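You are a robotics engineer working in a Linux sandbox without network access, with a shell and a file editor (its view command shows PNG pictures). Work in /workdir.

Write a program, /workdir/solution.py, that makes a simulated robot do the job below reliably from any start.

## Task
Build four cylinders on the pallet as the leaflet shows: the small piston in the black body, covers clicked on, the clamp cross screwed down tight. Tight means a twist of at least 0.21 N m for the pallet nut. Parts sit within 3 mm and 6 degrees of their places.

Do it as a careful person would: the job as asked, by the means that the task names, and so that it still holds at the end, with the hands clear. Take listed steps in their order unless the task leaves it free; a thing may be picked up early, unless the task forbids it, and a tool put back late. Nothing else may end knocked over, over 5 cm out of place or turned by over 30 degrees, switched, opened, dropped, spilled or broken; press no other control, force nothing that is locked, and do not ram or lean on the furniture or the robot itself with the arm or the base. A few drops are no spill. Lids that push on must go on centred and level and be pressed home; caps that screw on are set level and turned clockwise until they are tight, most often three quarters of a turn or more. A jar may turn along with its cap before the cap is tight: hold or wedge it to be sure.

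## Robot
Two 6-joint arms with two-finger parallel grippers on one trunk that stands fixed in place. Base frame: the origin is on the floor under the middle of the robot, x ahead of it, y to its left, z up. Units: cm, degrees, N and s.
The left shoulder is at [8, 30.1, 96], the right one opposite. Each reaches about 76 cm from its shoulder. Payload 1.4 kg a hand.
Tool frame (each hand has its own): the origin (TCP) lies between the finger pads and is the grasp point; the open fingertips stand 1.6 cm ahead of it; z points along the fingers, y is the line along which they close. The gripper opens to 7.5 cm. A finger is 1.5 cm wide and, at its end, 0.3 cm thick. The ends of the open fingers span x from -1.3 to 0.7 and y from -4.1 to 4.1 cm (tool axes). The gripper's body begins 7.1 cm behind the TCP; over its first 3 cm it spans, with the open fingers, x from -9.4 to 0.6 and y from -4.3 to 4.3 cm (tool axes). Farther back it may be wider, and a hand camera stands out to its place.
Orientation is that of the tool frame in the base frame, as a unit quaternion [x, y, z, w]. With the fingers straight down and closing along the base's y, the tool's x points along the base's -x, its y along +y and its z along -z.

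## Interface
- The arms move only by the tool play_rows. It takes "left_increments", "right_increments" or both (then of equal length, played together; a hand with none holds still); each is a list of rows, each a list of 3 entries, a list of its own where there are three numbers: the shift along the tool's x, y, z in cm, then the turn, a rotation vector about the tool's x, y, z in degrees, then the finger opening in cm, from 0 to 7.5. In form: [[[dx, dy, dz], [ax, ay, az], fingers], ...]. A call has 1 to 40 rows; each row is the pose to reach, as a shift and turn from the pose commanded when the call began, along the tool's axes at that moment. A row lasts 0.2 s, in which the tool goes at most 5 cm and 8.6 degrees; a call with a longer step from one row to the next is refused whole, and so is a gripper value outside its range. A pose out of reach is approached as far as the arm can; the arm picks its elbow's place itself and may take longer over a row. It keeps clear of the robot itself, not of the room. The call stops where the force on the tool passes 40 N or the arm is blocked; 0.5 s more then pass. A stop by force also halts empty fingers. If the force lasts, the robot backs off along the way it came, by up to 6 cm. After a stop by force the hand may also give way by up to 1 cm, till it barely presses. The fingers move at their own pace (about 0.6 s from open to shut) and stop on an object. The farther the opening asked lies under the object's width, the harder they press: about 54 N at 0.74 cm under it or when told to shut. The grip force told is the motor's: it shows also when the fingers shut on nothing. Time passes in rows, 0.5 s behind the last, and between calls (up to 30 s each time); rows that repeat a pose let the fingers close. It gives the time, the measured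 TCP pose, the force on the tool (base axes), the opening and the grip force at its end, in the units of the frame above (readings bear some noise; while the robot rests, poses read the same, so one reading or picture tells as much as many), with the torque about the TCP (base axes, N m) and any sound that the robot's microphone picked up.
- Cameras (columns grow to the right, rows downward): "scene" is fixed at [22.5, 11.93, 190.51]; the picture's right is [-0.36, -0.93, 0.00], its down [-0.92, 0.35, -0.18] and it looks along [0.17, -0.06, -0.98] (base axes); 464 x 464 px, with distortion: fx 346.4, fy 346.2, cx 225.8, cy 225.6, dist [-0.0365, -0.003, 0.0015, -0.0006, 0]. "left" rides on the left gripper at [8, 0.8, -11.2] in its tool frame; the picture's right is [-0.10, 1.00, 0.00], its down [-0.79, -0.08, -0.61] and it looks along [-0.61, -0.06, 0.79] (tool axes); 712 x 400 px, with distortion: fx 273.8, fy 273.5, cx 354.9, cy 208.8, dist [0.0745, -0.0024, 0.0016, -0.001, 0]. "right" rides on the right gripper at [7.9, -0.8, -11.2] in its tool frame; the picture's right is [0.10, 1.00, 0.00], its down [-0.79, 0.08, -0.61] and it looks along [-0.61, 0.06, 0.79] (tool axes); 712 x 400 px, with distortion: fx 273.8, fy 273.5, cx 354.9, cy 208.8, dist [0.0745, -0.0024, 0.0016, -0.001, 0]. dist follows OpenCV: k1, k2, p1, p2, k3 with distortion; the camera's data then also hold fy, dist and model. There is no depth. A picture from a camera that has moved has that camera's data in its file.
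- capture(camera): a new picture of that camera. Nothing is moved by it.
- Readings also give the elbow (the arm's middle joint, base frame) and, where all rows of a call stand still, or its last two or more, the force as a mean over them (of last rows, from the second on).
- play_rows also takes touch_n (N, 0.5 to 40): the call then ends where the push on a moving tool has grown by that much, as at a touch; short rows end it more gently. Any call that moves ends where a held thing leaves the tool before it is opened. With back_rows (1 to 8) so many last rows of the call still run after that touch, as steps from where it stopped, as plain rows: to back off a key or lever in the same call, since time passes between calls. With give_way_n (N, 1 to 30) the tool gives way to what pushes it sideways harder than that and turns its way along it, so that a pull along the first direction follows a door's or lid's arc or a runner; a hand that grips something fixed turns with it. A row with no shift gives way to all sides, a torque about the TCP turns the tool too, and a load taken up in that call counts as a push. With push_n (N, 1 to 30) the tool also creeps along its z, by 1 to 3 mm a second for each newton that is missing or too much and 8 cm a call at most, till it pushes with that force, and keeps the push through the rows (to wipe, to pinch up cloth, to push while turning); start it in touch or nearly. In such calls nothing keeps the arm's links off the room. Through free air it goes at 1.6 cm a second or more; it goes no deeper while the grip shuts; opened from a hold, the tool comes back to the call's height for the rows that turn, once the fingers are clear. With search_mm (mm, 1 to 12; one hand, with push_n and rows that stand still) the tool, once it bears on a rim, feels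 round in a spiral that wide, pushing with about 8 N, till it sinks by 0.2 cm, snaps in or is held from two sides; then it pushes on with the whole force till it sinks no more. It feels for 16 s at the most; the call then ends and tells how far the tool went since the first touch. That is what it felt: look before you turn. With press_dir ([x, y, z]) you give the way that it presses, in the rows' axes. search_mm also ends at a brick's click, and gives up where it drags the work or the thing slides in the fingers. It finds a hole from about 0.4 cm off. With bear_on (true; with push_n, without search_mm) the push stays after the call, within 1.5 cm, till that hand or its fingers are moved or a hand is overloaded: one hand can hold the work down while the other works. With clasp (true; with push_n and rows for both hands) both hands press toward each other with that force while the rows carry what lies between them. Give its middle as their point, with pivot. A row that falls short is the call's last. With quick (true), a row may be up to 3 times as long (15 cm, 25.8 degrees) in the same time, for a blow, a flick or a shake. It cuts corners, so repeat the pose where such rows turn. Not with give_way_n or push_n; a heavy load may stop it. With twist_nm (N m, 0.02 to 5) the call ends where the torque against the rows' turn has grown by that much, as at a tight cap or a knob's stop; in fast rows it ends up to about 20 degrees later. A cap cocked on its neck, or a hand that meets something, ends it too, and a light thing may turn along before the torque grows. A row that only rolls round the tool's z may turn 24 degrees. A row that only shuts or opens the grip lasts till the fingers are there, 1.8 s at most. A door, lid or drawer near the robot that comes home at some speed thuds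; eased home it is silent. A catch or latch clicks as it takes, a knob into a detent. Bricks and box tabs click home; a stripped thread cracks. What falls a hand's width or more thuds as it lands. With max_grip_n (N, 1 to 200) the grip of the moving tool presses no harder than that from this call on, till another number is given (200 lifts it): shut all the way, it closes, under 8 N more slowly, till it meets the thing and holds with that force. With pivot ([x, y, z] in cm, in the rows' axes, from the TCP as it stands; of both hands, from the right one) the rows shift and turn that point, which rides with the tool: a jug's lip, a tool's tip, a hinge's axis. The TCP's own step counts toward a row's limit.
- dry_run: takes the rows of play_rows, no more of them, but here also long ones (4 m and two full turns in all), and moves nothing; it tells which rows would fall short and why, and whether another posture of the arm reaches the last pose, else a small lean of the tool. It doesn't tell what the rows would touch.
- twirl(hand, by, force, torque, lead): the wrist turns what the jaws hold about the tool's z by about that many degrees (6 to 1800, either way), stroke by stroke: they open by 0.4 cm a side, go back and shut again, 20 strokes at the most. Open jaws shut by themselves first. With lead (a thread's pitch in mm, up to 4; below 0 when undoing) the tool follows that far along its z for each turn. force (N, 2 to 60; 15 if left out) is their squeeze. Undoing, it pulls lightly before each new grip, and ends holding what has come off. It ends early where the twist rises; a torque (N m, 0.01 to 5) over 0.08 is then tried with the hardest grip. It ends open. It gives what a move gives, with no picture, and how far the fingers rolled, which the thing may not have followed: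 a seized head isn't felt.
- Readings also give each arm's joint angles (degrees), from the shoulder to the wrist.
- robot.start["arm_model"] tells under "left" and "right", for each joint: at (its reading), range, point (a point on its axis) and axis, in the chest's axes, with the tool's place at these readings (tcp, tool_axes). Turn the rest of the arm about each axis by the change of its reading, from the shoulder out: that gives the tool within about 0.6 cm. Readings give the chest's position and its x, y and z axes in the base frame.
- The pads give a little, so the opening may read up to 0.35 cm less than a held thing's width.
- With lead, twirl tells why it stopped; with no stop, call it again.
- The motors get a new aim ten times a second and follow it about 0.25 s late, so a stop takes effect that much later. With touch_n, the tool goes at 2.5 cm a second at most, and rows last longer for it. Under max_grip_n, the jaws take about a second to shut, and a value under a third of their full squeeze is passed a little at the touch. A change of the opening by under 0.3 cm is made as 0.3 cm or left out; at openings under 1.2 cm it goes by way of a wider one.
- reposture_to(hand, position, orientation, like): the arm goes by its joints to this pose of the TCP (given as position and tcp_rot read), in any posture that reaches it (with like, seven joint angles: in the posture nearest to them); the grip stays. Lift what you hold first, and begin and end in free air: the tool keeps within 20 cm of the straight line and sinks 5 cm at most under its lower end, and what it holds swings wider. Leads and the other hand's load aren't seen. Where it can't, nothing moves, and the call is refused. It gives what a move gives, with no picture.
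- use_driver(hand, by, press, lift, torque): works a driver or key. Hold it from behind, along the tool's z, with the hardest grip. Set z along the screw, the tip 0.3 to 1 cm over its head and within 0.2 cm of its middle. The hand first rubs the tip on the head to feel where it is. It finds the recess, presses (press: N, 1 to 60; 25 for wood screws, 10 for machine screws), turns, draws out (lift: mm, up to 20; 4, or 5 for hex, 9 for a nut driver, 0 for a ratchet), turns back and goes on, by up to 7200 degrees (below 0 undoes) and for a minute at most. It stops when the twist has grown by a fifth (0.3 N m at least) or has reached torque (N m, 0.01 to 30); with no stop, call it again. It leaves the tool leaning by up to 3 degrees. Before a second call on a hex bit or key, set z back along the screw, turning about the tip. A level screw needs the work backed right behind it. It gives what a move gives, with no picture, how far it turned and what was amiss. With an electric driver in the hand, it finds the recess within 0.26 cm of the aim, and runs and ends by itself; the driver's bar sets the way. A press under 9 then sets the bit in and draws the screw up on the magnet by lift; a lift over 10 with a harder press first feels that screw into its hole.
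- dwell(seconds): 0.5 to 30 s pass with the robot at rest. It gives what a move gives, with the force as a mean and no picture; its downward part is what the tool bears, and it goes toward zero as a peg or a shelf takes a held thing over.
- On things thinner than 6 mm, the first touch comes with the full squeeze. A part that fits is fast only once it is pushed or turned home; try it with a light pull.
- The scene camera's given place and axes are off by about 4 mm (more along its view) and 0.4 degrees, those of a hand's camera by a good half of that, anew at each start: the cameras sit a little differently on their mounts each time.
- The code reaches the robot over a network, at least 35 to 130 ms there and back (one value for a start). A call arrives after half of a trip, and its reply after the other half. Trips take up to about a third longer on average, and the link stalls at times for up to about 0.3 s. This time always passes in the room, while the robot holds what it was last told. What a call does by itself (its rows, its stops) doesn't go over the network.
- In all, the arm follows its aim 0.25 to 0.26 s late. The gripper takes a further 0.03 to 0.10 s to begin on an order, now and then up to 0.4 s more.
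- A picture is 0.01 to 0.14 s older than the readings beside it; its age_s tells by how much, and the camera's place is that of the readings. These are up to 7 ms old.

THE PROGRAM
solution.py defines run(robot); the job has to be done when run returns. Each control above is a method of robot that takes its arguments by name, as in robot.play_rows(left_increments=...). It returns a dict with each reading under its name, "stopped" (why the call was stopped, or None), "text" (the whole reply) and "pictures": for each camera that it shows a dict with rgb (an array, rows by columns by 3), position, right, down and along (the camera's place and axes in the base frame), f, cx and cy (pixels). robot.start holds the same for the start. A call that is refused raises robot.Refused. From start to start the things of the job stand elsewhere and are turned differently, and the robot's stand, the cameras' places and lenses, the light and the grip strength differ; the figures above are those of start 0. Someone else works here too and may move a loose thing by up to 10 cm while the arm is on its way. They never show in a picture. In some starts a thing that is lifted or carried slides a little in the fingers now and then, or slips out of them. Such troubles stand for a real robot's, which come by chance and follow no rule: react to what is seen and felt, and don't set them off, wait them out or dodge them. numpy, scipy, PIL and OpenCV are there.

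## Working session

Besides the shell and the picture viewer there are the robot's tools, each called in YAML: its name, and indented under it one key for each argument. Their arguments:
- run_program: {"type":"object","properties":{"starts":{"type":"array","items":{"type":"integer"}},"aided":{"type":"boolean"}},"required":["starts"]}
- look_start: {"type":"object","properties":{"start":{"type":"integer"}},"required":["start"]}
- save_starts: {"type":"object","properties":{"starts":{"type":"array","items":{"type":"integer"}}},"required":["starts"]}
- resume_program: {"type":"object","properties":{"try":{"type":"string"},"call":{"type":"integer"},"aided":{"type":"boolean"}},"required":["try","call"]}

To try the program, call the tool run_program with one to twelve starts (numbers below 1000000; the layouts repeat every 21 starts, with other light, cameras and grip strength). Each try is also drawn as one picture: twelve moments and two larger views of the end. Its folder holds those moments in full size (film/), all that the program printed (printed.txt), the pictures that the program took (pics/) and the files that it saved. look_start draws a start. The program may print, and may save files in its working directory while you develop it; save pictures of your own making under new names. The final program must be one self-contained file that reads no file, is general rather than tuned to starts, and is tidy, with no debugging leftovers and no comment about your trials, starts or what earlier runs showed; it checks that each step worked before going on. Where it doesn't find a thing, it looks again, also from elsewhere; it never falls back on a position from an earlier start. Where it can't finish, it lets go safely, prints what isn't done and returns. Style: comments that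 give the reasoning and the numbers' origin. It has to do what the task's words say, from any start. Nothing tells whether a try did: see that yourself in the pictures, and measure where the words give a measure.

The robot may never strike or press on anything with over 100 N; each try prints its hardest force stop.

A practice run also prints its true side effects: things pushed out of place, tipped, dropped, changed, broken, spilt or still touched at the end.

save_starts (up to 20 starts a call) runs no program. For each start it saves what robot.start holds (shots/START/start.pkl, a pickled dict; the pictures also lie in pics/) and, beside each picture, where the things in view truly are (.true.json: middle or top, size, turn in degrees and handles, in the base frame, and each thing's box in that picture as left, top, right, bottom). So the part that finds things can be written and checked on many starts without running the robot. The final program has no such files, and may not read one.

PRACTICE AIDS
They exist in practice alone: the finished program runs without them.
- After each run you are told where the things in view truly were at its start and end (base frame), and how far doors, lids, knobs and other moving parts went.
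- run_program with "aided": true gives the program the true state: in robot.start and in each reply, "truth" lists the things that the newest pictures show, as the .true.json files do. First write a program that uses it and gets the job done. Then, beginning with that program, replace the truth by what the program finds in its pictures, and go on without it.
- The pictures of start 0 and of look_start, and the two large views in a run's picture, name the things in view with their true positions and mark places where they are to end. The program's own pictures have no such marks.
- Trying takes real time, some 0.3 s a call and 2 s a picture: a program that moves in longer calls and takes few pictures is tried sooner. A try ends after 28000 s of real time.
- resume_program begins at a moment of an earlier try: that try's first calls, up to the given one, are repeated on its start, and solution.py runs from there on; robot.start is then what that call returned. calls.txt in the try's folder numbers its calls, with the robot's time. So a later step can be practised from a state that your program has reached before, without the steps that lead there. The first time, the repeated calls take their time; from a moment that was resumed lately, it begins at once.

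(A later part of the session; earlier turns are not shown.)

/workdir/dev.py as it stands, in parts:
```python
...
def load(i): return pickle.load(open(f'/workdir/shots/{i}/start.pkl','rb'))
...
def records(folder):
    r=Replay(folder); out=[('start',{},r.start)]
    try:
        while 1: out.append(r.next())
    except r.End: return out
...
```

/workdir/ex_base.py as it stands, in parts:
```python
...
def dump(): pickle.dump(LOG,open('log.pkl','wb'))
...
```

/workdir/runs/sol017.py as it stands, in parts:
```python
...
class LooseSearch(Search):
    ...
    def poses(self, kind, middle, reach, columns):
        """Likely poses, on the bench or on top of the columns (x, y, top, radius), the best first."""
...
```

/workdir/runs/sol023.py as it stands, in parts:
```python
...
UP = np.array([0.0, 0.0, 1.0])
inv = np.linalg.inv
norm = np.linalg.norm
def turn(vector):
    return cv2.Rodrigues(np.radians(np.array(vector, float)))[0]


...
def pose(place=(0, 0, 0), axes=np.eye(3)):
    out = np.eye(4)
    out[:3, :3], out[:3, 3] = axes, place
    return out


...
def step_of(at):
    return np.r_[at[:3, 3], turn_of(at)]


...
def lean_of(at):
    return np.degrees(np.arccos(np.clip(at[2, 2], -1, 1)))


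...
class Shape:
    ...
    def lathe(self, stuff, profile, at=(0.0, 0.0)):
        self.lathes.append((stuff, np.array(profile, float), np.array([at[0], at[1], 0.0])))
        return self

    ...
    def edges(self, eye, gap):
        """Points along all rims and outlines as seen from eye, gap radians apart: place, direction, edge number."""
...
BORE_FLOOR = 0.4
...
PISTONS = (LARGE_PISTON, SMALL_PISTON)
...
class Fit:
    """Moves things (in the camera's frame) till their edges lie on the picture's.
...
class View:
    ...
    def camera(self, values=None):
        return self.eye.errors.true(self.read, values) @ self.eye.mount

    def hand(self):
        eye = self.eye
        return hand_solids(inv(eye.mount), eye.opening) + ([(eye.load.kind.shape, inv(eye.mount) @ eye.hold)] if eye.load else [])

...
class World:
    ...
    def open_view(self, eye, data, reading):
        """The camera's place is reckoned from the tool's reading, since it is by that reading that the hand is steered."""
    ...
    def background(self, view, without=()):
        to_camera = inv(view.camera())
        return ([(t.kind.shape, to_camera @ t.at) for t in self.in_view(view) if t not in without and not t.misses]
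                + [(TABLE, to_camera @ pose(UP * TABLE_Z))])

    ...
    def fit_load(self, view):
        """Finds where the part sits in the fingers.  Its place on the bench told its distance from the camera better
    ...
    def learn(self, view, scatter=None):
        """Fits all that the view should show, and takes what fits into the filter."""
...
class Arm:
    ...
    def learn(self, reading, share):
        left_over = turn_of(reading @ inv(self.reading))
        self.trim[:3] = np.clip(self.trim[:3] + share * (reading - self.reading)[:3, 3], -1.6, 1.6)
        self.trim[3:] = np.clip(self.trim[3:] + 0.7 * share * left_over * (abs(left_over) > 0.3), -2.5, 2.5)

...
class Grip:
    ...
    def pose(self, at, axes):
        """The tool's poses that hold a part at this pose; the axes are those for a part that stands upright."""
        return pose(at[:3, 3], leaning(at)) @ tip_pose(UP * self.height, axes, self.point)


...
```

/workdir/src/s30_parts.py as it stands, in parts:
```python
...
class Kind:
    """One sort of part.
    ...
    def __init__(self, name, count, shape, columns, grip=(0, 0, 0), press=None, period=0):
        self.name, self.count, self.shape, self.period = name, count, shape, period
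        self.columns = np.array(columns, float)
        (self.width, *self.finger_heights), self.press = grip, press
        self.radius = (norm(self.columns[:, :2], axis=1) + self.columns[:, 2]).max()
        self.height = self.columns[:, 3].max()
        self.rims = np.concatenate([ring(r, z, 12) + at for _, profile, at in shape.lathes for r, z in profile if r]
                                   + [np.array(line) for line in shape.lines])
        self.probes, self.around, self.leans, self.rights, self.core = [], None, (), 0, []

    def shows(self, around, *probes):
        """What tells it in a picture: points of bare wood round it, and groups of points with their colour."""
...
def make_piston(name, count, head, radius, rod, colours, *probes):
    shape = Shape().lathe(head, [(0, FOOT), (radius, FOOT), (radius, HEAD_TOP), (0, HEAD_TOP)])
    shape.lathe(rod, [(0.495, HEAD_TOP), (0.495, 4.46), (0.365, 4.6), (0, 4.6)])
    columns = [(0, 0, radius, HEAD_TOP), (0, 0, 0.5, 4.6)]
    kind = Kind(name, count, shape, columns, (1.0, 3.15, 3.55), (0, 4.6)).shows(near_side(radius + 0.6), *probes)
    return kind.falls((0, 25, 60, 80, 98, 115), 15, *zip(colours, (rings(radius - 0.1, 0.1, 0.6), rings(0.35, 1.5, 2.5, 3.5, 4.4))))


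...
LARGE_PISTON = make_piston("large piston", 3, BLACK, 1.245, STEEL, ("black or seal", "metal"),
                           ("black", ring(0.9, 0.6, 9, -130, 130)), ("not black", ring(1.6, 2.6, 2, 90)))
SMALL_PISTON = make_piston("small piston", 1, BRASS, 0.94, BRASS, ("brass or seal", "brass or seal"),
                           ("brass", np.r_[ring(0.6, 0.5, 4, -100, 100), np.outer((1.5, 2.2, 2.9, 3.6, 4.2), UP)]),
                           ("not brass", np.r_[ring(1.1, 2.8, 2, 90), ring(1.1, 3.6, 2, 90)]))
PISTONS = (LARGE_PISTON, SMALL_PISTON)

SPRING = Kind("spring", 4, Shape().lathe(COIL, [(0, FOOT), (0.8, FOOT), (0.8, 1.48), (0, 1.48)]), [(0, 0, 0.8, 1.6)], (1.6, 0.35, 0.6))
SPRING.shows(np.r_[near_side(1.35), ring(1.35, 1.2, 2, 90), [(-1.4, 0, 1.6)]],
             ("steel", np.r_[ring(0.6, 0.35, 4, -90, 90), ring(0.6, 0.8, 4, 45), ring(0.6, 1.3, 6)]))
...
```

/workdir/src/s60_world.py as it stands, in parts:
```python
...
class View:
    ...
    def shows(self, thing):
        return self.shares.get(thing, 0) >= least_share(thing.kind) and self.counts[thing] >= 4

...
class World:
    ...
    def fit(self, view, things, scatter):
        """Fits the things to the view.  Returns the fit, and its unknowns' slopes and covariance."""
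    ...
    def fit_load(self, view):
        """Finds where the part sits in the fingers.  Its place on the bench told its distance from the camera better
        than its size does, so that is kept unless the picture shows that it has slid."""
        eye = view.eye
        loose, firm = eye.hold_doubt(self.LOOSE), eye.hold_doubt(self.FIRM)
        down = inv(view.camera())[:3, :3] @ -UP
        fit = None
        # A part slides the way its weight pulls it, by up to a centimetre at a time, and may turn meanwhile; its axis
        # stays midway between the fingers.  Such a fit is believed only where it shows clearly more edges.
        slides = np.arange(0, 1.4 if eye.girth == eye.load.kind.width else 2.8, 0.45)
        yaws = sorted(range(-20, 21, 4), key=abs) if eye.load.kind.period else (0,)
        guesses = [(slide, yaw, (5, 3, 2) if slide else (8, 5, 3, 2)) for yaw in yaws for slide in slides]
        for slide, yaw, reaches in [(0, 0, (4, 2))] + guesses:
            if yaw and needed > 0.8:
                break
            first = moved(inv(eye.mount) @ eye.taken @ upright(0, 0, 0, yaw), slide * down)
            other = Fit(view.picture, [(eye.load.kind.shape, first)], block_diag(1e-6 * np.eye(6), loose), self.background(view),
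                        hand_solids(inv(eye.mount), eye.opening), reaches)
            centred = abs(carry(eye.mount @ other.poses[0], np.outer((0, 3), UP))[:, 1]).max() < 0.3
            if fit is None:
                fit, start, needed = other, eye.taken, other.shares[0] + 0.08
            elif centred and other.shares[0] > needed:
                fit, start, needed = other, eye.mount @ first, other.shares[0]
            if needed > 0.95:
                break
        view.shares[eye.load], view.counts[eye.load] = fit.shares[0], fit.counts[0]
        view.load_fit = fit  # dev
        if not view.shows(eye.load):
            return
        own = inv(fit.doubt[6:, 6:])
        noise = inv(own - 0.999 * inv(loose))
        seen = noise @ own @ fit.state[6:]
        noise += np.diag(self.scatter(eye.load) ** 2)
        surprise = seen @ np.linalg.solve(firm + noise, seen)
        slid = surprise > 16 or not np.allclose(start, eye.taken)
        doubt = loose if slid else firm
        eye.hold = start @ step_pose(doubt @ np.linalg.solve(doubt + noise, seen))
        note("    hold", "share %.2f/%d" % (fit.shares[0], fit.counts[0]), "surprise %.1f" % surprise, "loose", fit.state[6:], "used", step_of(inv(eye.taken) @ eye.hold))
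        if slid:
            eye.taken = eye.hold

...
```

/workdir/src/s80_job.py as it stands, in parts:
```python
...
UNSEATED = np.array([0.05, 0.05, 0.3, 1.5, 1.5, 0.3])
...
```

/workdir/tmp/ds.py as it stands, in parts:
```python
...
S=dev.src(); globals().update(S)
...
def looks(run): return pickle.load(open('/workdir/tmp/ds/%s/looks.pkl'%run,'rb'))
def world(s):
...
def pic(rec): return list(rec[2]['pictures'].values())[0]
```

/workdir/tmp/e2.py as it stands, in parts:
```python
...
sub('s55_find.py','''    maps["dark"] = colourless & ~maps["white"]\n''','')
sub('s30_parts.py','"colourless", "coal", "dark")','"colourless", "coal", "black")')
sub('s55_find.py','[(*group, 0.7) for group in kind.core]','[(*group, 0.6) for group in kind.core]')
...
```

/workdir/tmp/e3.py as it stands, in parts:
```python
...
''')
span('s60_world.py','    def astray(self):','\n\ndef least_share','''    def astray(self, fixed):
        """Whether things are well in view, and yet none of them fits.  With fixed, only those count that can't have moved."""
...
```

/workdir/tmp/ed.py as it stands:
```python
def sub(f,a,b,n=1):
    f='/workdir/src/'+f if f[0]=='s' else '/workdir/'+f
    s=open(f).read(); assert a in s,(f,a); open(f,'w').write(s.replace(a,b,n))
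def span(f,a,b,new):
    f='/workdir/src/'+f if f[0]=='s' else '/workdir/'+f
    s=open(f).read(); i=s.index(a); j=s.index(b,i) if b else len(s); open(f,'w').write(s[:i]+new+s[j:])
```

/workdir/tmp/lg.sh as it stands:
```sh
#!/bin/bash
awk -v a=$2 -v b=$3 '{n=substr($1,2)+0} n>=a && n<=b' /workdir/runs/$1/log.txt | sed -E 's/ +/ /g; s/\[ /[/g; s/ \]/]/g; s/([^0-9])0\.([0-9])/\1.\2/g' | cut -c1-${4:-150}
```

```bash
cd /workdir/tmp; cat > seal3.py <<'E'
from ds import *
cases=pickle.load(open('piston_cases.pkl','rb'))
log=[]
S['note']=lambda *a: log.append(a)
plain={k:k.shape for k in PISTONS}
sealed={}
for k in PISTONS:
    s=copy.deepcopy(k.shape); s.lathe(RED,[(k.radius+0.01,0.21),(k.radius+0.01,0.51)]); sealed[k]=s
res=[]
for run,l,p in cases:
    row=[]
    for shapes in (plain,sealed):
        w=world(l['before']); eye=w.eyes[l['eye']]; k=eye.load.kind; eye.girth=k.width
        v=w.open_view(eye,p,l['read']); old=eye.taken; log.clear()
        keep=k.shape; k.shape=shapes[k]
        w.fit_load(v); k.shape=keep
        sur=float(log[-1][2].split()[1]) if log else np.nan
        row.append((v.shares[eye.load],v.counts[eye.load],sur,*step_of(inv(old)@eye.hold)))
    res.append(row)
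    a,b=row
    if a[2]>9 or b[2]>9 or norm(a[3:6])>0.2 or norm(b[3:6])>0.2 or b[0]<0.6: print(run,l['n'],k.name[0],'%.2f/%d s%.0f'%a[:3],np.round(a[3:],1),'| %.2f/%d s%.0f'%b[:3],np.round(b[3:],1))
res=np.array(res); big=np.array([c[1]['before']['things'][c[1]['before']['eyes'][c[1]['eye']]['load']]['kind'][0]=='l' for c in cases])
for m in (big,~big):
    print(m.sum(),'share',np.percentile(res[m,:,0],[5,25,50],axis=0).T,'surprise',np.nanpercentile(res[m,:,2],[50,90,97],axis=0).T, 'dz',np.nanmedian(res[m,:,5],axis=0))
E
python seal3.py
```

```text
019_start43 585 l 0.82/73 s0 [ 0.  -0.  -0.  -0.1 -0.1 -0. ] | 0.84/73 s8 [ 1.3 -0.1  0.1 -0.2 -0.1  0. ]
019_start43 651 s 0.99/12 s11 [ 0.1  0.  -0.   0.1 -1.7  0. ] | 0.80/20 s11 [ 0.1  0.  -0.   0.1 -1.7  0. ]
019_start43 671 s 0.93/71 s0 [ 0.  -0.  -0.9 -0.1 -0.7  0. ] | 0.75/101 s0 [ 0.1 -0.  -0.9 -0.1 -0.7  0. ]
019_start46 233 l 0.66/68 s16 [-0.1 -0.2  0.3 -1.4  0.5 -0. ] | 0.66/111 s0 [-0. -0.  0.  0. -0.  0.]
022_start61 433 l 0.69/10 s2 [ 0.  -0.  -0.  -0.  -0.6 -0. ] | 0.60/18 s4 [ 0.3 -0.  -1.3 -0.  -2.4  0. ]
022_start62 252 l 0.66/76 s13 [-0.1 -0.2  0.1 -1.   0.6  0. ] | 0.70/115 s0 [-0.   0.  -0.  -0.1  0.1 -0. ]
022_start63 286 l 0.60/20 s1 [ 0.   0.   0.   0.1 -0.2 -0. ] | 0.68/17 s0 [ 0.1  0.  -0.5  0.3 -0.6  0. ]
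022_start63 315 s 0.99/59 s26 [-0.  -0.  -0.4 -0.9  0.9 -0. ] | 0.75/88 s11 [ 0.1  0.1 -0.1  0.8 -0.8 -0. ]
022_start63 470 s 0.75/17 s13 [ 0.1 -0.  -0.   0.1 -2.1 -0. ] | 0.67/25 s14 [ 0.1 -0.  -0.   0.1 -2.3 -0. ]
022_start63 472 s 0.69/19 s4 [ 0.  -0.  -0.   0.1 -1.1 -0. ] | 0.94/18 s11 [ 0.2 -0.  -1.   0.1  0.8 -0. ]
022_start67 279 l 0.72/11 s0 [ 0.   0.  -0.  -0.  -0.1  0. ] | 0.56/18 s2 [-0.  -0.  -0.  -0.1 -0.5 -0. ]
022_start67 298 l 0.86/59 s18 [-0.   0.   0.4  0.1  0.3 -0. ] | 0.80/105 s1 [ 0.   0.  -0.  -0.   0.1 -0. ]
022_start67 301 l 0.79/68 s0 [-0.   0.  -0.   0.   0.1 -0. ] | 0.80/111 s0 [ 0.  -0.  -0.4  0.1  0.2  0. ]
023_start69 273 l 0.49/75 s1 [-0. -0.  0. -0.  0. -0.] | 0.58/111 s1 [-0.  -0.   0.  -0.   0.1 -0. ]
023_start69 349 l 0.68/65 s21 [-0.1 -0.1  0.3 -0.7  1.2 -0. ] | 0.75/103 s0 [ 0.   0.  -0.   0.1 -0.1  0. ]
023_start72 269 l 0.76/70 s30 [-0.1 -0.5  0.  -5.6  1.6  0. ] | 0.74/109 s0 [ 0.  -0.   0.  -0.1 -0.1 -0. ]
023_start73 193 s 0.90/58 s10 [-0.1 -0.1  0.1 -0.7  0.8 -0. ] | 0.75/89 s8 [-0.1 -0.1  0.1 -0.6  0.7 -0. ]
023_start73 196 s 0.91/54 s13 [-0.1 -0.1  0.1 -0.8  0.9  0. ] | 0.70/85 s13 [-0.1 -0.1  0.2 -0.5  0.6 -0. ]
023_start73 237 l 0.69/68 s32 [-0.5 -0.2  0.1 -2.6  5.8  0. ] | 0.72/108 s0 [-0. -0.  0. -0. -0.  0.]
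023_start73 243 l 0.57/78 s1 [-0.  -0.   0.  -0.1  0.2  0. ] | 0.59/89 s0 [ 0.1  0.  -0.4  0.2 -0.6  0. ]
023_start75 263 l 0.00/0 snan [-0. -0.  0. -0.  0. -0.] | 0.00/0 snan [-0. -0.  0. -0.  0. -0.]
023_start78 199 l 0.97/76 s18 [-0.2 -0.1  0.2 -0.1  0.4  0. ] | 0.96/116 s17 [-0.1 -0.   0.3 -0.2  0.6  0. ]
146 share [[0.61 0.72 0.89]
 [0.68 0.79 0.84]] surprise [[ 0.9   3.42 17.28]
 [ 0.6   2.56  4.67]] dz [0.01 0.01]
92 share [[0.78 0.88 0.93]
 [0.66 0.73 0.82]] surprise [[ 0.7   1.8  11.72]
 [ 1.4   4.49 10.96]] dz [0.01 0.02]
```

```bash
cd /workdir; tmp/lg.sh 023_start74 255 290 210
```

```text
[256 283] drift .3115997314453125
[256 283] hold share .85/54 surprise .6 loose [.02 0. .06 .01 -.15 -0.] used [0. -.02 .03 -.01 -.08 0.]
[256 283] look shift [.01 -.03 .01] [.01 -.05 -.06] *smallp:.85/54 basepl:.98/144 pallet:.91/327 largep:.88/42 redbod:.99/37 redbod:.88/47 clampc:.98/49 blackb:.75/48 silver:.81/39 largep:.72/27
[257 284] r 2 rows [54.16 -6.67 85.05] lag [.02 0. .01] F [.9 .3 .2] T [.01 .02 -.01] w .86 
[258 286] r 2 rows [53.93 -6.75 83.83] lag [.11 .02 .35] F [2.5 .5 -.9] T [-.01 .03 .02] w .86 
[259 286] hold share .78/54 surprise .5 loose [-0. -.02 .05 -.13 .12 -0.] used [-.01 -.02 .03 -.07 .05 0.]
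[259 286] look shift [-0. -.02 -.02] [.03 -.03 -.04] *smallp:.78/54 basepl:.98/150 pallet:.92/376 largep:.81/42 redbod:.99/59 redbod:.84/47 clampc:.97/64 blackb:.77/56 silver:.88/40 largep:.62/23
[260 287] r 1 rows [53.88 -6.8 83.7] lag [.25 .08 .45] F [1.1 1. -.3] T [.01 .03 -.04] w .86 
[261 288] r 1 rows [53.98 -6.83 83.69] lag [.24 .16 .21] F [.7 1.1 0.] T [0. -.02 0.] w .86 
[261 288] m4 [-.04 -.09 .22]
[262 289] r 3 rows [54.25 -6.61 83.14] lag [-0. -.01 -.27] F [.2 .4 -.6] T [-.01 .02 0.] w .86 
[262 289] down to 2.1999999999999997 [.23 .12 .49]
[262 289] wiggle .4917098044554109
[263 293] r 16 rows [53.72 -6.75 82.08] lag [-.27 -.19 -.02] F [-2.6 -2.7 -.5] T [.01 -.04 -.02] w .86 
[264 294] r 4 rows [54.07 -6.86 82.09] lag [.18 .24 .82] F [-.7 -.5 -.8] T [.01 -.01 -.03] w .86 
[264 294] down to 2.1999999999999997 [.05 -.13 -.56]
[265 296] r 6 rows [54.17 -6.6 81.37] lag [.08 -.01 -.29] F [-.6 -1.1 1.7] T [-.01 .01 -.01] w .86 
[265 296] down to .4 [.15 .13 .52]
[266 297] r 1 rows [54.23 -6.54 81.07] lag [.02 -.08 0.] F [.5 -.1 -.2] T [.01 .03 .02] w 2.05 
[267 299] r 5 rows [54.45 -6.47 84.69] lag [.01 .05 .16] F [-2.2 -.6 -.4] T [.06 -.03 -.02] w 2.05 
[268 299] look shift [0. -.01 .02] [-.02 -.02 .01] basepl:.98/138 pallet:.92/335 largep:.86/42 spring:.91/10 redbod:1.00/37 redbod:.86/48 clampc:.94/48 blackb:.80/62 silver:.83/41 largep:.54/34 smallp:.43/40
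[269 302] r 9 rows [49.81 -13.07 88.63] lag [.06 -.08 .38] F [.7 .7 -.7] T [.02 -.02 0.] w 7.46 
[270 302] look shift [-.09 .03 -.05] [-.1 .04 .09] basepl:.97/195 pallet:.89/325 cover:.98/48 largep:.82/30 spring:.87/12 redbod:.92/37 redbod:.83/36 clampc:.88/143 blackb:.72/41 silver:.76/6 largep:.70/27 smal
[271 305] r 10 rows [46.4 -5.91 88.57] lag [-.03 -.04 .44] F [1.8 -.5 .2] T [.02 .01 0.] w 7.46 
[272 305] look shift [-.03 -.08 -.04] [-.06 .04 -.06] basepl:.98/204 pallet:.91/387 largep:.84/43 spring:.99/11 redbod:.93/44 redbod:.81/20 clampc:.97/170 blackb:.73/41 silver:.88/29 largep:.52/18 nut:.99/23 sm
[272 305] NOT SEEN small piston
[273 308] r 7 rows [47.19 -9.81 88.66] lag [-.02 -.21 .35] F [1.9 1.1 .2] T [.01 -.02 .01] w 7.46 
[274 308] look shift [-.08 .07 -.01] [-.05 .02 .12] basepl:.97/183 pallet:.79/347 spring:.99/11 redbod:.91/44 redbod:.88/33 clampc:.94/210 blackb:.83/42 silver:.88/20 largep:.56/22
[275 313] r 5 rows [40.96 -4.33 88.7] lag [-.05 .07 .31] F [-2.1 -1.7 -1.7] T [.02 .02 0.] w 7.46 
[276 313] look shift [.03 -.06 .03] [-.04 -.03 -.03] basepl:.98/198 pallet:.92/360 cover:1.00/12 largep:.92/37 redbod:.94/34 redbod:.77/37 clampc:.95/158 cover:1.00/30 blackb:.91/16 silver:.86/27 largep:.65/28
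[277 317] r 6 rows [40. -16.4 88.79] lag [-.08 -.09 .22] F [1.5 1.3 .2] T [-.01 0. -.03] w 7.46 
[278 317] look shift [-.05 .05 -.03] [-.02 .07 .09] basepl:.98/143 pallet:.89/189 cover:.89/54 cover:.67/60 redbod:.96/24 redbod:.97/5 clampc:.94/101 cover:1.00/7 blackb:.86/34 largep:.00/4 nut:.91/36
[279 321] r 6 rows [53.97 -10.11 90.08] lag [-.21 .02 -1.12] F [-6.9 -4. -1.6] T [.01 -.04 .03] w 7.46 
[280 321] look shift [0. 0. 0.] [0. 0. -0.] basepl:.06/144 pallet:.16/296 largep:.16/36 spring:.00/11 redbod:.23/36 redbod:.06/36 clampc:.04/87 blackb:.24/43 silver:.22/29 largep:.18/36
[281 322] r 2 rows [53.76 -10.17 90.02] lag [-.01 .08 -1.04] F [-6.9 -2.2 -1.5] T [-.01 -.04 .03] w 7.46 
[283 322] drift .7493572235107422
[283 322] look shift [-.21 -.22 -.06] [-.1 0. -.06] basepl:.93/150 pallet:.91/323 largep:.89/36 spring:.90/11 redbod:.95/41 redbod:.91/36 clampc:.91/111 blackb:.76/43 silver:.79/28 largep:.69/32
[284 329] r 8 rows [50.37 -13.51 88.81] lag [.09 -0. .2] F [2.6 1.1 .6] T [-.02 .07 -.02] w 7.46 
[286 329] drift .45234107971191406
[286 329] look shift [-.06 .13 -.07] [-.01 0. .13] basepl:.96/200 pallet:.91/310 cover:1.00/43 largep:.76/30 spring:.88/12 redbod:.98/35 redbod:.89/31 clampc:.89/128 blackb:.67/41 silver:.91/8 largep:.68/27
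[287 333] r 5 rows [44.55 -6.97 89.06] lag [.26 -.13 -.05] F [1.4 1.5 .8] T [-.02 -.01 -.01] w 7.46 
[288 333] look shift [.08 -.06 -.01] [.01 .01 -.08] basepl:.97/261 pallet:.90/354 cover:.89/53 largep:.84/24 spring:.89/11 redbod:.95/43 redbod:.79/10 blackb:.81/39 silver:.87/27
[288 333] loose 1 1.0 15.0 11.5
[288 333] FALLEN? small piston [54.63 -6.25 76.85] lean 23
[289 338] r 6 rows [52.56 -9.36 87.6] lag [-.11 .08 -.59] F [.6 .6 .6] T [-.04 0. 0.] w 7.46 
[290 338] look shift [.04 .09 .06] [-.01 -.08 .05] basepl:.94/159 pallet:.90/368 largep:.93/29 spring:.94/12 redbod:.95/51 redbod:.90/36 cover:1.00/28 blackb:.74/50 silver:.92/27 largep:.76/25
```

```bash
cd /workdir; cat src/s55_find.py | sed -n 95,221p
```

```text
        while len(places) and len(found) < kind.count + 2:
            best = places[score.argmax()]
            close = norm(places[:, :2] - best[:2], axis=1) < 1.5 * kind.radius
            # All places that do about as well surround the true one.
            top = close & (score > 0.93 * score.max())
            found.append((upright(*places[top, :2].mean(0), TABLE_Z, np.degrees(best[2])), score.max()))
            places, score = places[~close], score[~close]
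        return found

    def wood_at(self, spots, height=0.0):
        """Which of these places (x, y) show bare wood, or wood behind them if they lie higher."""
        return self.test(np.c_[spots, np.zeros(len(spots))], UP[None] * height, "wood")[1] > 0


def coils(picture, at, solids):
    """A spring is as long as it is wide, so only its turns tell which way it lies; they show from within 22 cm.  For this
    pose in the camera's frame: how much the grey changes across where they should run, and how much along."""
    facing = np.degrees(np.arctan2(*inv(at)[1::-1, 3]))
    own = np.concatenate([ring(0.7, z, 7, facing + side - 40, facing + side + 40) for z in np.linspace(0.25, 1.3, 12) for side in (0, 180)])
    points = carry(at, own)
    pixels = picture.project(points)[:, None]
    along = unit(picture.project(carry(at, own + 0.01 * np.cross(UP, own)))[:, None] - pixels)
    seen = picture.inside(pixels[:, 0]) & (cast(solids, points / points[:, 2:])[0] > points[:, 2])
    return np.array([seen @ abs(picture.sample(picture.rgb, pixels + way / 2) - picture.sample(picture.rgb, pixels - way / 2)).sum((1, 2))
                     for way in (along[..., ::-1] * [1, -1], along)]) + 1


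class LooseSearch(Search):
    """One picture, made ready for the search for a part that may have fallen: it tells where it shows something new."""

    def __init__(self, picture, eye, room, hand, kind):
        super().__init__(picture, eye, [])
        self.room, self.hand = room, hand
        depth, stuff, _, which = cast(room + hand, self.rays)
        # Such a part may touch the known things.
        self.known, self.margin = depth.reshape(self.known.shape), -0.4
        # New is what differs from the usual colour of the surface that should show there: by 12 % in hue or 30 % in light.
        # Metal may show any light.
        small = cv2.resize(picture.rgb, self.known.shape[::-1], interpolation=cv2.INTER_AREA)
        colour, surfaces = np.log(small.reshape(-1, 3) + 4), which * len(COLOUR) + stuff
        for surface in np.unique(surfaces):
            own = surfaces == surface
            colour[own] -= np.log(COLOUR[WOOD] + 4) if stuff[own][0] == WOOD else np.median(colour[own], 0)
        new = (abs(np.diff(colour)).max(1) > 0.12) | (abs(colour.mean(1)) > 0.3) & ~np.isin(stuff, METALS)
        new = cv2.resize(np.uint8(new & (stuff != FINGER)).reshape(self.known.shape), (picture.width, picture.height), interpolation=cv2.INTER_NEAREST)
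        new = cv2.morphologyEx(new, cv2.MORPH_OPEN, np.ones((5, 5)))
        self.maps.update({"new": new > 0, "near new": widened(new, 15)})
        if kind is SMALL_PISTON:
            # Lying brass is as bright as the wood in one place and as dark as its shadow in the next, so it is painted flat.
            self.picture = copy.copy(picture)
            self.picture.expose(np.where((self.maps["brass or seal"] & (new > 0))[..., None], 0.7 * COLOUR[BRASS], picture.raw * picture.gain))

    def coils(self, at):
        return coils(self.picture, self.to_camera @ at, self.room + self.hand)

    def fit(self, kind, at, doubt, reaches, search=0):
        """A fit of the part alone.  The known things have told the camera's place to 0.05 cm and 0.08 degrees."""
        doubt = block_diag(np.diag(np.repeat([0.05, 0.08], 3) ** 2), doubt)
        return Fit(self.picture, [(kind.shape, self.to_camera @ at)], doubt, self.room, self.hand, reaches, search)


def has_colours(searches, kind, at):
    """Whether enough shows of a part at this pose, and has its colours.  A fit may have strayed onto another thing's edges."""
    for colour, points, least in kind.core:
        seen, right = np.sum([search.test(np.zeros((1, 3)), carry(at, points) - UP * TABLE_Z, colour) for search in searches], (0, 2))
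        shown = seen >= 0.25 * len(points)
        if shown and right < (least - 0.1) * seen:
            return False
    return shown


def loose_poses(searches, kind, grid, columns):
    """Tries a part in all the ways that it can lie at the places of the grid, on the bench or on top of the columns (x, y,
    top, radius).  Returns the poses that best suit the colours of all pictures, the best first."""
    found = []
    # The heights of the bench, the base plate, the pallet, its rings, a body and a cover.
    for floor in (0, 1.0, 1.8, 2.6, 5.0, 5.9):
        under = columns[abs(columns[:, 2] - TABLE_Z - floor) < 0.45]
        borne = grid[(norm(grid[:, None, :2] - under[:, :2], axis=-1) < under[:, 3] + 0.5 * kind.radius).any(1) | (floor == 0)]
        # A round part leans any way by its yaw alone.
        for lean, way in itertools.product(kind.leans if len(borne) else (), (0, 90, 180, 270)):
            if way and not (lean and kind.period):
                continue
            rest = pose(axes=turn(turn(UP * way)[:, 1] * lean)) @ pose(-UP * kind.core[-1][1][:, 2].mean())
            lift = UP * (floor - kind.lowest(rest))
            rest, places = moved(rest, lift), borne[sum(search.test(borne, lift[None], "near new")[1] for search in searches) > 0]
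            yaws = np.arange(0, kind.period, 7.5) if kind.period else np.arange(0, 360 if lean % 180 else 1, 15)
            places = np.c_[np.repeat(places[:, :2], len(yaws), 0), np.tile(np.radians(yaws), len(places))]
            score = np.ones(len(places))
            for colour, points, least in kind.core:
                seen, right = np.sum([search.test(places, carry(rest, points), colour) for search in searches], 0)
                keep = (right >= least * seen) & (seen >= 0.5 * len(points))
                places, score = places[keep], (score * right / np.maximum(seen, 1) * (seen / len(points)) ** 0.2)[keep]
            for _ in range(8):
                if len(places):
                    best = places[score.argmax()]
                    away = norm(places[:, :2] - best[:2], axis=1)
                    close = (away < 0.7 * kind.radius) & (abs(wrap(np.degrees(places[:, 2] - best[2]))) < 25)
                    top = close & (places[:, 2] == best[2]) & (score > 0.97 * score.max())
                    found.append((score.max(), upright(*places[top, :2].mean(0), TABLE_Z, np.degrees(best[2])) @ rest))
                    # Other places get their turn too.
                    places, score = places[~close], (score * np.where(away < 3, 0.9, 1))[~close]
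    return [at for _, at in sorted(found, key=lambda one: -one[0])]


class LooseFit:
    """One pose of a part, fitted to several pictures in turn.  It tells the share of the outline that is found, the
    outline's length, and how many more of the inner edges are found than the quarter that the grain feigns."""

    def __init__(self, searches, kind, at, spread=(0.7, 10.0)):
        doubt, self.share, self.count, self.inner = np.diag(np.repeat(spread, 3) ** 2), 0, 0, 0
        for reaches, search in itertools.product([(13, 8, 5, 3) if kind.period else (6, 4, 3), (2,)], searches):
            pixels = search.picture.focal[0] * np.sqrt(np.trace(doubt[:3, :3])) / norm((at - search.eye)[:3, 3])
            fit = search.fit(kind, at, doubt, reaches, int(min(pixels, 16)) if pixels > 5 else 0)
            if fit.counts[0] >= 6 and fit.shares[0] < 0.35:
                return
            at, doubt = at @ step_pose(fit.state[6:]), fit.doubt[6:, 6:] + np.diag(np.repeat([0.03, 0.5], 3) ** 2)
        self.at, found = at, 0
        for search in searches:
            fit = search.fit(kind, at, np.diag(np.repeat([0.02, 0.3], 3) ** 2), (2,))
            if fit.edges:
                outline = fit.edges.weight * fit.edges.change
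                found, self.count = found + outline @ fit.found, self.count + outline.sum()
                self.inner += (fit.found - 0.25) @ ~fit.edges.change
        self.share = found / max(self.count, 1)
```

```bash
cd /workdir/tmp; (for r in 023_start70 023_start71 023_start76 023_start77; do python dump.py $r /workdir/runs/sol023.py 420 2>&1 | tail -1; done) & (for r in 023_start79 020_start47 020_start48 020_start49; do python dump.py $r /workdir/runs/sol${r:0:3}.py 420 2>&1 | tail -1; done); wait
cat > pk1.py <<'E'
from ds import *
import glob,os
cases=[]
for d in sorted(glob.glob('ds/0*')):
    run=os.path.basename(d)
    if run<'017': continue
    R=dev.records('/workdir/runs/'+run); L=looks(run)
    for l in L:
        if 'read' not in l: continue
        for i in l['scatter']:
            if i<len(l['before']['things']) and 'piston' in l['before']['things'][i]['kind']: cases.append((run,l,pic(R[l['n']]),i))
pickle.dump(cases,open('seat_cases.pkl','wb')); print(len(cases))
E
python pk1.py
```

```text
023_start79 107
023_start70 106
020_start47 104
023_start71 106
023_start76 91
020_start48 105
020_start49 101
023_start77 102
108
```

```bash
cd /workdir/tmp; cat > pk2.py <<'E'
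from ds import *
import time
cases=pickle.load(open('seat_cases.pkl','rb'))
S['note']=lambda *a: None
def leaning_poses(home):
    return [home@pose(UP*0.5,turn(turn(UP*yaw)[:,1]*lean))@pose(-UP*0.36) for lean in (12,22) for yaw in range(0,360,30)]
for run,l,p,i in cases:
    w=world(l['before']); eye=w.eyes[l['eye']]; t=w.things[i]; k=t.kind
    body=min((b for b in w.things if 'body' in b.kind.name),key=lambda b:norm((b.at-t.at)[:2,3]))
    v=w.open_view(eye,p,l['read']); w.learn(v,{t:UNSEATED})
    home=body.at@pose(UP*BORE_FLOOR); t0=time.time()
    room=w.background(v,[t]); to=inv(v.camera()); out=[]
    for at in [home]+leaning_poses(home):
        up=lean_of(at)<3
        doubt=np.diag(np.r_[[0.03]*3,[0.05]*3,[0.06,0.06,0.04],[1.0 if up else 3.0]*2,0.1]**2)
        f=Fit(v.picture,[(k.shape,to@at)],doubt,room,v.hand(),(4,2))
        out.append((f.shares[0],f.counts[0],lean_of(v.camera()@f.poses[0])))
    out=np.array(out); sc=(out[:,0]-0.45)*out[:,1]; j=1+sc[1:].argmax()
    print(run,l['n'],k.name[0],'old %.2f'%v.shares.get(t,0),'home %.2f/%d %.1f'%tuple(out[0]),'| %d %.2f/%d %.1f'%(j,*out[j]),'margin %.1f'%(sc[0]-sc[j]),'***' if sc[j]>sc[0]-2 or out[0,0]<0.45 else '')
print(time.time()-t0)
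E
python pk2.py
```

```text
019_start31 256 l old 0.90 home 0.73/18 0.2 | 6 0.63/20 11.8 margin 1.5 ***
019_start31 260 l old 0.73 home 0.75/40 0.4 | 10 0.73/44 10.4 margin -0.0 ***
019_start31 269 l old 0.28 home 0.20/43 0.6 | 16 0.39/42 21.9 margin -8.2 ***
019_start31 272 l old 0.78 home 0.75/41 0.4 | 10 0.72/45 10.2 margin 0.1 ***
019_start42 191 l old 0.79 home 0.81/51 0.3 | 11 0.76/57 8.9 margin 1.0 ***
019_start43 614 l old 0.72 home 0.77/35 0.1 | 10 0.60/33 11.3 margin 6.1 
019_start43 681 s old 0.71 home 0.71/42 0.1 | 1 0.58/43 10.2 margin 5.6 
019_start43 705 l old 0.72 home 0.59/36 0.3 | 9 0.52/34 12.3 margin 2.7 
019_start43 729 l old 0.74 home 0.72/50 0.3 | 2 0.76/54 11.2 margin -3.0 ***
019_start44 224 l old 0.76 home 0.72/24 0.3 | 3 0.74/25 10.8 margin -0.7 ***
019_start46 198 s old 0.82 home 0.82/44 0.3 | 12 0.65/41 11.2 margin 7.9 
019_start46 218 l old 0.83 home 0.78/51 0.4 | 2 0.65/57 9.2 margin 5.7 
019_start46 240 l old 0.88 home 0.82/55 0.3 | 12 0.75/60 10.2 margin 2.6 
020_start47 234 s old 0.78 home 0.80/40 0.2 | 2 0.63/41 9.6 margin 6.5 
020_start47 255 l old 0.76 home 0.81/38 0.2 | 1 0.69/45 10.9 margin 2.7 
020_start47 283 l old 0.78 home 0.76/44 0.2 | 12 0.71/46 11.2 margin 2.0 ***
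020_start47 303 l old 0.80 home 0.80/24 0.1 | 3 0.67/23 12.2 margin 3.3 
020_start48 260 l old 0.77 home 0.74/46 0.3 | 10 0.72/52 11.0 margin -0.6 ***
020_start48 289 s old 0.73 home 0.79/42 0.4 | 1 0.58/43 11.5 margin 8.7 
020_start48 314 l old 0.69 home 0.63/45 0.3 | 7 0.48/45 11.7 margin 6.8 
020_start48 340 l old 0.74 home 0.77/42 0.1 | 11 0.73/47 12.0 margin 0.3 ***
020_start49 221 s old 0.81 home 0.80/45 0.3 | 5 0.74/43 11.4 margin 2.9 
020_start49 245 l old 0.81 home 0.82/57 0.3 | 10 0.77/60 8.1 margin 2.0 ***
020_start49 274 l old 0.73 home 0.73/57 0.1 | 10 0.70/60 11.5 margin 1.3 ***
020_start49 296 l old 0.52 home 0.48/37 0.5 | 20 0.55/35 21.8 margin -2.6 ***
022_start61 462 l old 0.64 home 0.68/53 0.3 | 12 0.66/59 9.5 margin 0.1 ***
022_start61 500 s old 0.67 home 0.70/43 0.2 | 2 0.48/42 11.1 margin 9.6 
022_start61 538 l old 0.58 home 0.58/33 0.0 | 13 0.43/34 21.5 margin 5.1 
022_start61 560 l old 0.76 home 0.78/45 0.2 | 3 0.62/50 11.7 margin 6.2 
022_start62 229 s old 0.88 home 0.88/41 0.2 | 2 0.72/43 10.1 margin 5.9 
022_start62 260 l old 0.97 home 0.81/55 0.1 | 1 0.75/60 9.1 margin 1.8 ***
022_start62 287 l old 0.70 home 0.79/45 0.1 | 6 0.72/44 10.6 margin 3.8 
022_start62 291 l old 0.68 home 0.78/60 0.2 | 10 0.73/60 9.7 margin 3.0 
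022_start62 300 l old 0.65 home 0.79/62 0.2 | 11 0.68/63 8.9 margin 6.5 
022_start62 303 l old 0.66 home 0.78/63 0.3 | 10 0.71/65 8.5 margin 4.0 
022_start62 315 l old 0.68 home 0.75/61 0.4 | 11 0.67/64 8.5 margin 4.3 
022_start62 318 l old 0.71 home 0.82/61 0.2 | 11 0.70/64 7.8 margin 6.4 
022_start62 327 l old 0.63 home 0.81/59 0.5 | 11 0.73/63 9.1 margin 3.9 
022_start62 355 l old 0.85 home 0.85/47 0.2 | 9 0.69/48 10.6 margin 7.5 
022_start62 377 l old 0.56 home 0.54/32 0.4 | 8 0.44/32 12.0 margin 3.2 
022_start63 274 l old 0.38 home 0.00/14 0.0 | 18 0.00/10 22.0 margin -1.8 ***
022_start63 276 l old 0.56 home 0.25/36 0.2 | 13 0.37/37 20.6 margin -4.3 ***
022_start63 298 l old 0.73 home 0.58/54 0.2 | 11 0.69/59 9.2 margin -7.5 ***
022_start64 231 l old 0.76 home 0.86/20 0.3 | 5 0.72/20 11.6 margin 2.9 
022_start65 232 l old 0.66 home 0.69/26 0.4 | 3 0.50/27 12.6 margin 4.9 
022_start65 261 s old 0.61 home 0.60/45 0.3 | 18 0.42/45 21.8 margin 8.0 
022_start65 282 l old 0.64 home 0.49/37 0.3 | 17 0.34/38 22.4 margin 5.8 
022_start65 316 l old 0.77 home 0.75/55 0.3 | 1 0.73/60 10.3 margin -0.3 ***
022_start67 222 s old 0.76 home 0.74/47 0.2 | 12 0.56/46 11.6 margin 8.8 
022_start67 245 l old 0.85 home 0.77/52 0.3 | 11 0.76/56 8.1 margin -0.8 ***
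022_start67 308 l old 0.78 home 0.80/59 0.1 | 1 0.73/60 9.8 margin 3.5 
022_start67 335 l old 1.00 home 1.00/22 0.2 | 2 0.97/23 8.7 margin -0.1 ***
023_start69 280 l old 0.73 home 0.71/47 0.1 | 11 0.67/51 9.8 margin 1.0 ***
023_start69 300 s old 0.79 home 0.73/44 0.4 | 12 0.62/43 12.0 margin 4.7 
023_start69 328 l old 0.52 home 0.50/41 0.3 | 7 0.43/41 11.8 margin 2.9 
023_start69 356 l old 0.85 home 0.73/43 0.2 | 5 0.66/43 12.4 margin 2.9 
023_start70 214 s old 0.73 home 0.74/42 0.3 | 6 0.61/44 10.4 margin 5.1 
023_start70 235 l old 0.90 home 0.81/55 0.4 | 11 0.78/59 8.0 margin 0.2 ***
023_start70 257 l old 0.66 home 0.58/38 0.2 | 1 0.57/39 10.8 margin 0.1 ***
023_start70 283 l old 0.73 home 0.76/54 0.1 | 4 0.73/54 11.9 margin 1.3 ***
023_start71 213 s old 0.83 home 0.86/45 0.3 | 11 0.71/41 10.0 margin 7.7 
023_start71 240 l old 0.89 home 0.89/18 0.1 | 4 0.85/17 12.1 margin 0.7 ***
023_start71 268 l old 0.63 home 0.56/30 0.1 | 20 0.48/29 21.8 margin 2.8 
023_start71 295 l old 0.78 home 0.66/38 0.5 | 7 0.66/35 11.9 margin 0.4 ***
023_start72 234 s old 0.64 home 0.60/43 0.2 | 9 0.39/46 11.6 margin 9.3 
023_start72 255 l old 0.82 home 0.86/33 0.2 | 3 0.81/36 11.8 margin 0.4 ***
023_start72 278 l old 0.78 home 0.65/62 0.5 | 1 0.74/61 11.5 margin -5.5 ***
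023_start72 280 l old 0.84 home 0.69/58 0.4 | 1 0.71/59 11.5 margin -1.3 ***
023_start72 288 l old 0.82 home 0.66/58 0.8 | 1 0.66/59 11.8 margin -0.6 ***
023_start72 309 l old 0.82 home 0.80/24 0.2 | 1 0.79/23 12.1 margin 0.3 ***
023_start73 203 s old 0.70 home 0.64/44 0.4 | 10 0.51/43 10.5 margin 5.6 
023_start73 223 l old 0.78 home 0.61/15 0.1 | 7 1.00/9 11.1 margin -2.8 ***
023_start73 249 l old 0.83 home 0.69/56 0.4 | 12 0.65/60 11.6 margin 1.3 ***
023_start73 251 l old 0.73 home 0.58/57 0.4 | 12 0.71/58 11.8 margin -7.3 ***
023_start73 259 l old 0.79 home 0.69/50 0.1 | 12 0.70/57 11.4 margin -2.3 ***
023_start73 261 l old 0.75 home 0.63/59 0.2 | 12 0.62/60 11.2 margin 0.4 ***
023_start73 269 l old 0.13 home 0.18/52 0.4 | 23 0.33/54 21.0 margin -7.6 ***
023_start73 271 l old 0.17 home 0.14/39 0.2 | 23 0.41/37 22.1 margin -10.9 ***
023_start73 273 l old 0.13 home 0.13/39 0.0 | 24 0.51/39 20.4 margin -14.9 ***
023_start74 230 l old 0.85 home 0.83/42 0.3 | 2 0.75/49 11.2 margin 1.6 ***
023_start74 268 s old 0.43 home 0.50/44 0.8 | 1 0.76/35 13.7 margin -8.6 ***
023_start74 270 s old 0.35 home 0.29/31 0.3 | 13 0.56/24 21.2 margin -7.7 ***
023_start74 272 s old 0.19 home 0.20/30 0.3 | 1 0.81/26 13.7 margin -17.3 ***
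023_start74 295 s old 0.05 home 0.09/33 0.4 | 1 0.80/30 13.9 margin -22.8 ***
023_start74 297 s old 0.33 home 0.26/28 0.2 | 13 0.60/22 20.9 margin -9.0 ***
023_start74 299 s old 0.25 home 0.20/30 0.2 | 1 0.78/23 13.5 margin -15.7 ***
023_start75 196 s old 0.86 home 0.88/34 0.2 | 12 0.68/35 12.3 margin 6.5 
023_start75 220 l old 0.62 home 1.00/19 0.1 | 24 0.81/21 20.5 margin 3.0 
023_start75 223 l old 0.96 home 0.79/56 0.2 | 10 0.73/60 9.2 margin 2.1 
023_start75 231 l old 0.96 home 0.79/57 0.8 | 10 0.76/59 9.5 margin 1.2 ***
023_start75 254 l old 0.72 home 0.74/37 0.4 | 2 0.61/42 11.7 margin 3.9 
023_start75 275 l old 0.87 home 0.87/27 0.2 | 11 0.70/27 9.9 margin 4.7 
023_start76 258 s old 0.86 home 0.87/44 0.3 | 3 0.79/39 10.8 margin 5.3 
023_start76 279 l old 0.85 home 0.83/52 0.3 | 11 0.74/58 10.2 margin 2.8 
023_start76 309 l old 0.65 home 0.67/53 0.2 | 6 0.67/58 11.8 margin -1.1 ***
023_start76 335 l old 0.52 home 0.44/42 0.1 | 20 0.39/35 21.9 margin 1.8 ***
023_start77 241 s old 0.73 home 0.71/42 0.2 | 12 0.60/40 12.4 margin 5.1 
023_start77 268 l old 0.79 home 0.80/53 0.3 | 11 0.71/58 8.9 margin 4.1 
023_start77 288 l old 0.84 home 0.81/48 0.3 | 9 0.74/54 10.1 margin 2.0 
023_start77 315 l old 0.55 home 0.43/40 0.0 | 21 0.44/37 21.8 margin -0.4 ***
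023_start78 211 l old 0.81 home 0.83/43 0.3 | 2 0.77/47 10.5 margin 1.3 ***
023_start78 232 s old 0.69 home 0.67/45 0.6 | 7 0.64/47 11.2 margin 0.9 ***
023_start78 253 l old 0.83 home 0.74/54 0.2 | 1 0.62/58 11.0 margin 6.0 
023_start78 274 l old 0.87 home 0.95/23 0.2 | 12 0.81/23 11.4 margin 3.4 
023_start79 222 l old 0.82 home 0.80/44 0.2 | 4 0.76/48 10.6 margin 0.7 ***
023_start79 244 s old 0.66 home 0.67/43 0.5 | 8 0.48/44 11.6 margin 8.4 
023_start79 267 l old 0.50 home 0.57/41 0.7 | 1 0.51/46 11.3 margin 2.2 
023_start79 288 l old 0.91 home 0.94/31 0.1 | 2 0.79/32 12.6 margin 4.0 
0.4478485584259033
```

```bash
cd /workdir/tmp; cat > e30.py <<'E'
from ed import *
# 1. slides
sub('s30_parts.py','''        self.probes, self.around, self.leans, self.rights, self.core = [], None, (), 0, []
''','''        self.probes, self.around, self.leans, self.rights, self.core = [], None, (), 0, []
        self.close_up = shape
''')
sub('s30_parts.py','''PISTONS = (LARGE_PISTON, SMALL_PISTON)
''','''PISTONS = (LARGE_PISTON, SMALL_PISTON)
# In the fingers the red seal stands out from the black head, and its edges mustn't be taken for the head's.
LARGE_PISTON.close_up = copy.deepcopy(LARGE_PISTON.shape).lathe(RED, [(1.255, 0.21), (1.255, 0.51)])
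''')
sub('s30_parts.py','''kind = Kind(name, count, shape, columns, (1.0, 3.15, 3.55), (0, 4.6)).shows(''','''kind = Kind(name, count, shape, columns, (1.0, 3.15, 3.55)).shows(''')
sub('s60_world.py','''        # stays midway between the fingers.  Such a fit is believed only where it shows clearly more edges.
''','''        # stays midway between the fingers.  Such a fit is believed only where it shows clearly more edges.  A spring
        # shows too few for that, and each of its turns looks like its end.
''')
sub('s60_world.py','''[(eye.load.kind.shape, first)]''','''[(eye.load.kind.close_up, first)]''')
sub('s60_world.py','''                fit, start, needed = other, eye.taken, other.shares[0] + 0.08
            elif centred and other.shares[0] > needed:''','''                fit, start, needed = other, eye.taken, max(other.shares[0] + 0.08, 0.65)
            elif centred and other.shares[0] > needed and other.counts[0] > 32:''')
sub('s60_world.py','''            if needed > 0.95:
''','''            if needed > 0.95 or eye.load.kind is SPRING:
''')
sub('s60_world.py','''slid = surprise > 16 or not''','''slid = surprise > 16 and fit.counts[0] > 32 or not''')
E
python e30.py; cd ..; grep -h "hold share" runs/02[03]_*/log.txt | wc -l; python - <<'E'
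import glob,re,collections,numpy as np
c=collections.defaultdict(list)
for f in glob.glob('/workdir/runs/02[03]_*/log.txt'):
    for l in open(f):
        m=re.search(r'taken (.*) width',l)
        if m: kind=m.group(1)
        m=re.search(r'hold share (\S+)/(\d+)',l)
        if m: c[kind].append((float(m.group(1)),int(m.group(2))))
for k,v in c.items(): v=np.array(v); print(k,len(v),np.percentile(v[:,0],[2,10,50]),np.percentile(v[:,1],[2,10,25,50]))
E
```

```text
1505
pallet 84 [0.89  0.903 0.93 ] [683.  722.3 740.  759. ]
black body 84 [0.6866 0.77   0.89  ] [49.28 63.3  66.   74.5 ]
red body 187 [0.6472 0.736  0.88  ] [62.44 69.   73.   76.  ]
silver body 82 [0.7824 0.84   0.91  ] [45.24 49.   51.   52.  ]
small piston 78 [0.7654 0.797  0.89  ] [53.08 55.   57.   59.  ]
large piston 286 [0.577 0.63  0.82 ] [59.4 70.  74.  76. ]
spring 274 [0.5538 0.68   0.85  ] [ 9. 12. 13. 14.]
cover 294 [0.76 0.87 0.95] [49. 53. 58. 67.]
clamp cross 71 [0.784 0.81  0.91 ] [228. 311. 333. 344.]
nut 65 [0.85 0.87 0.94] [59. 60. 62. 68.]
```

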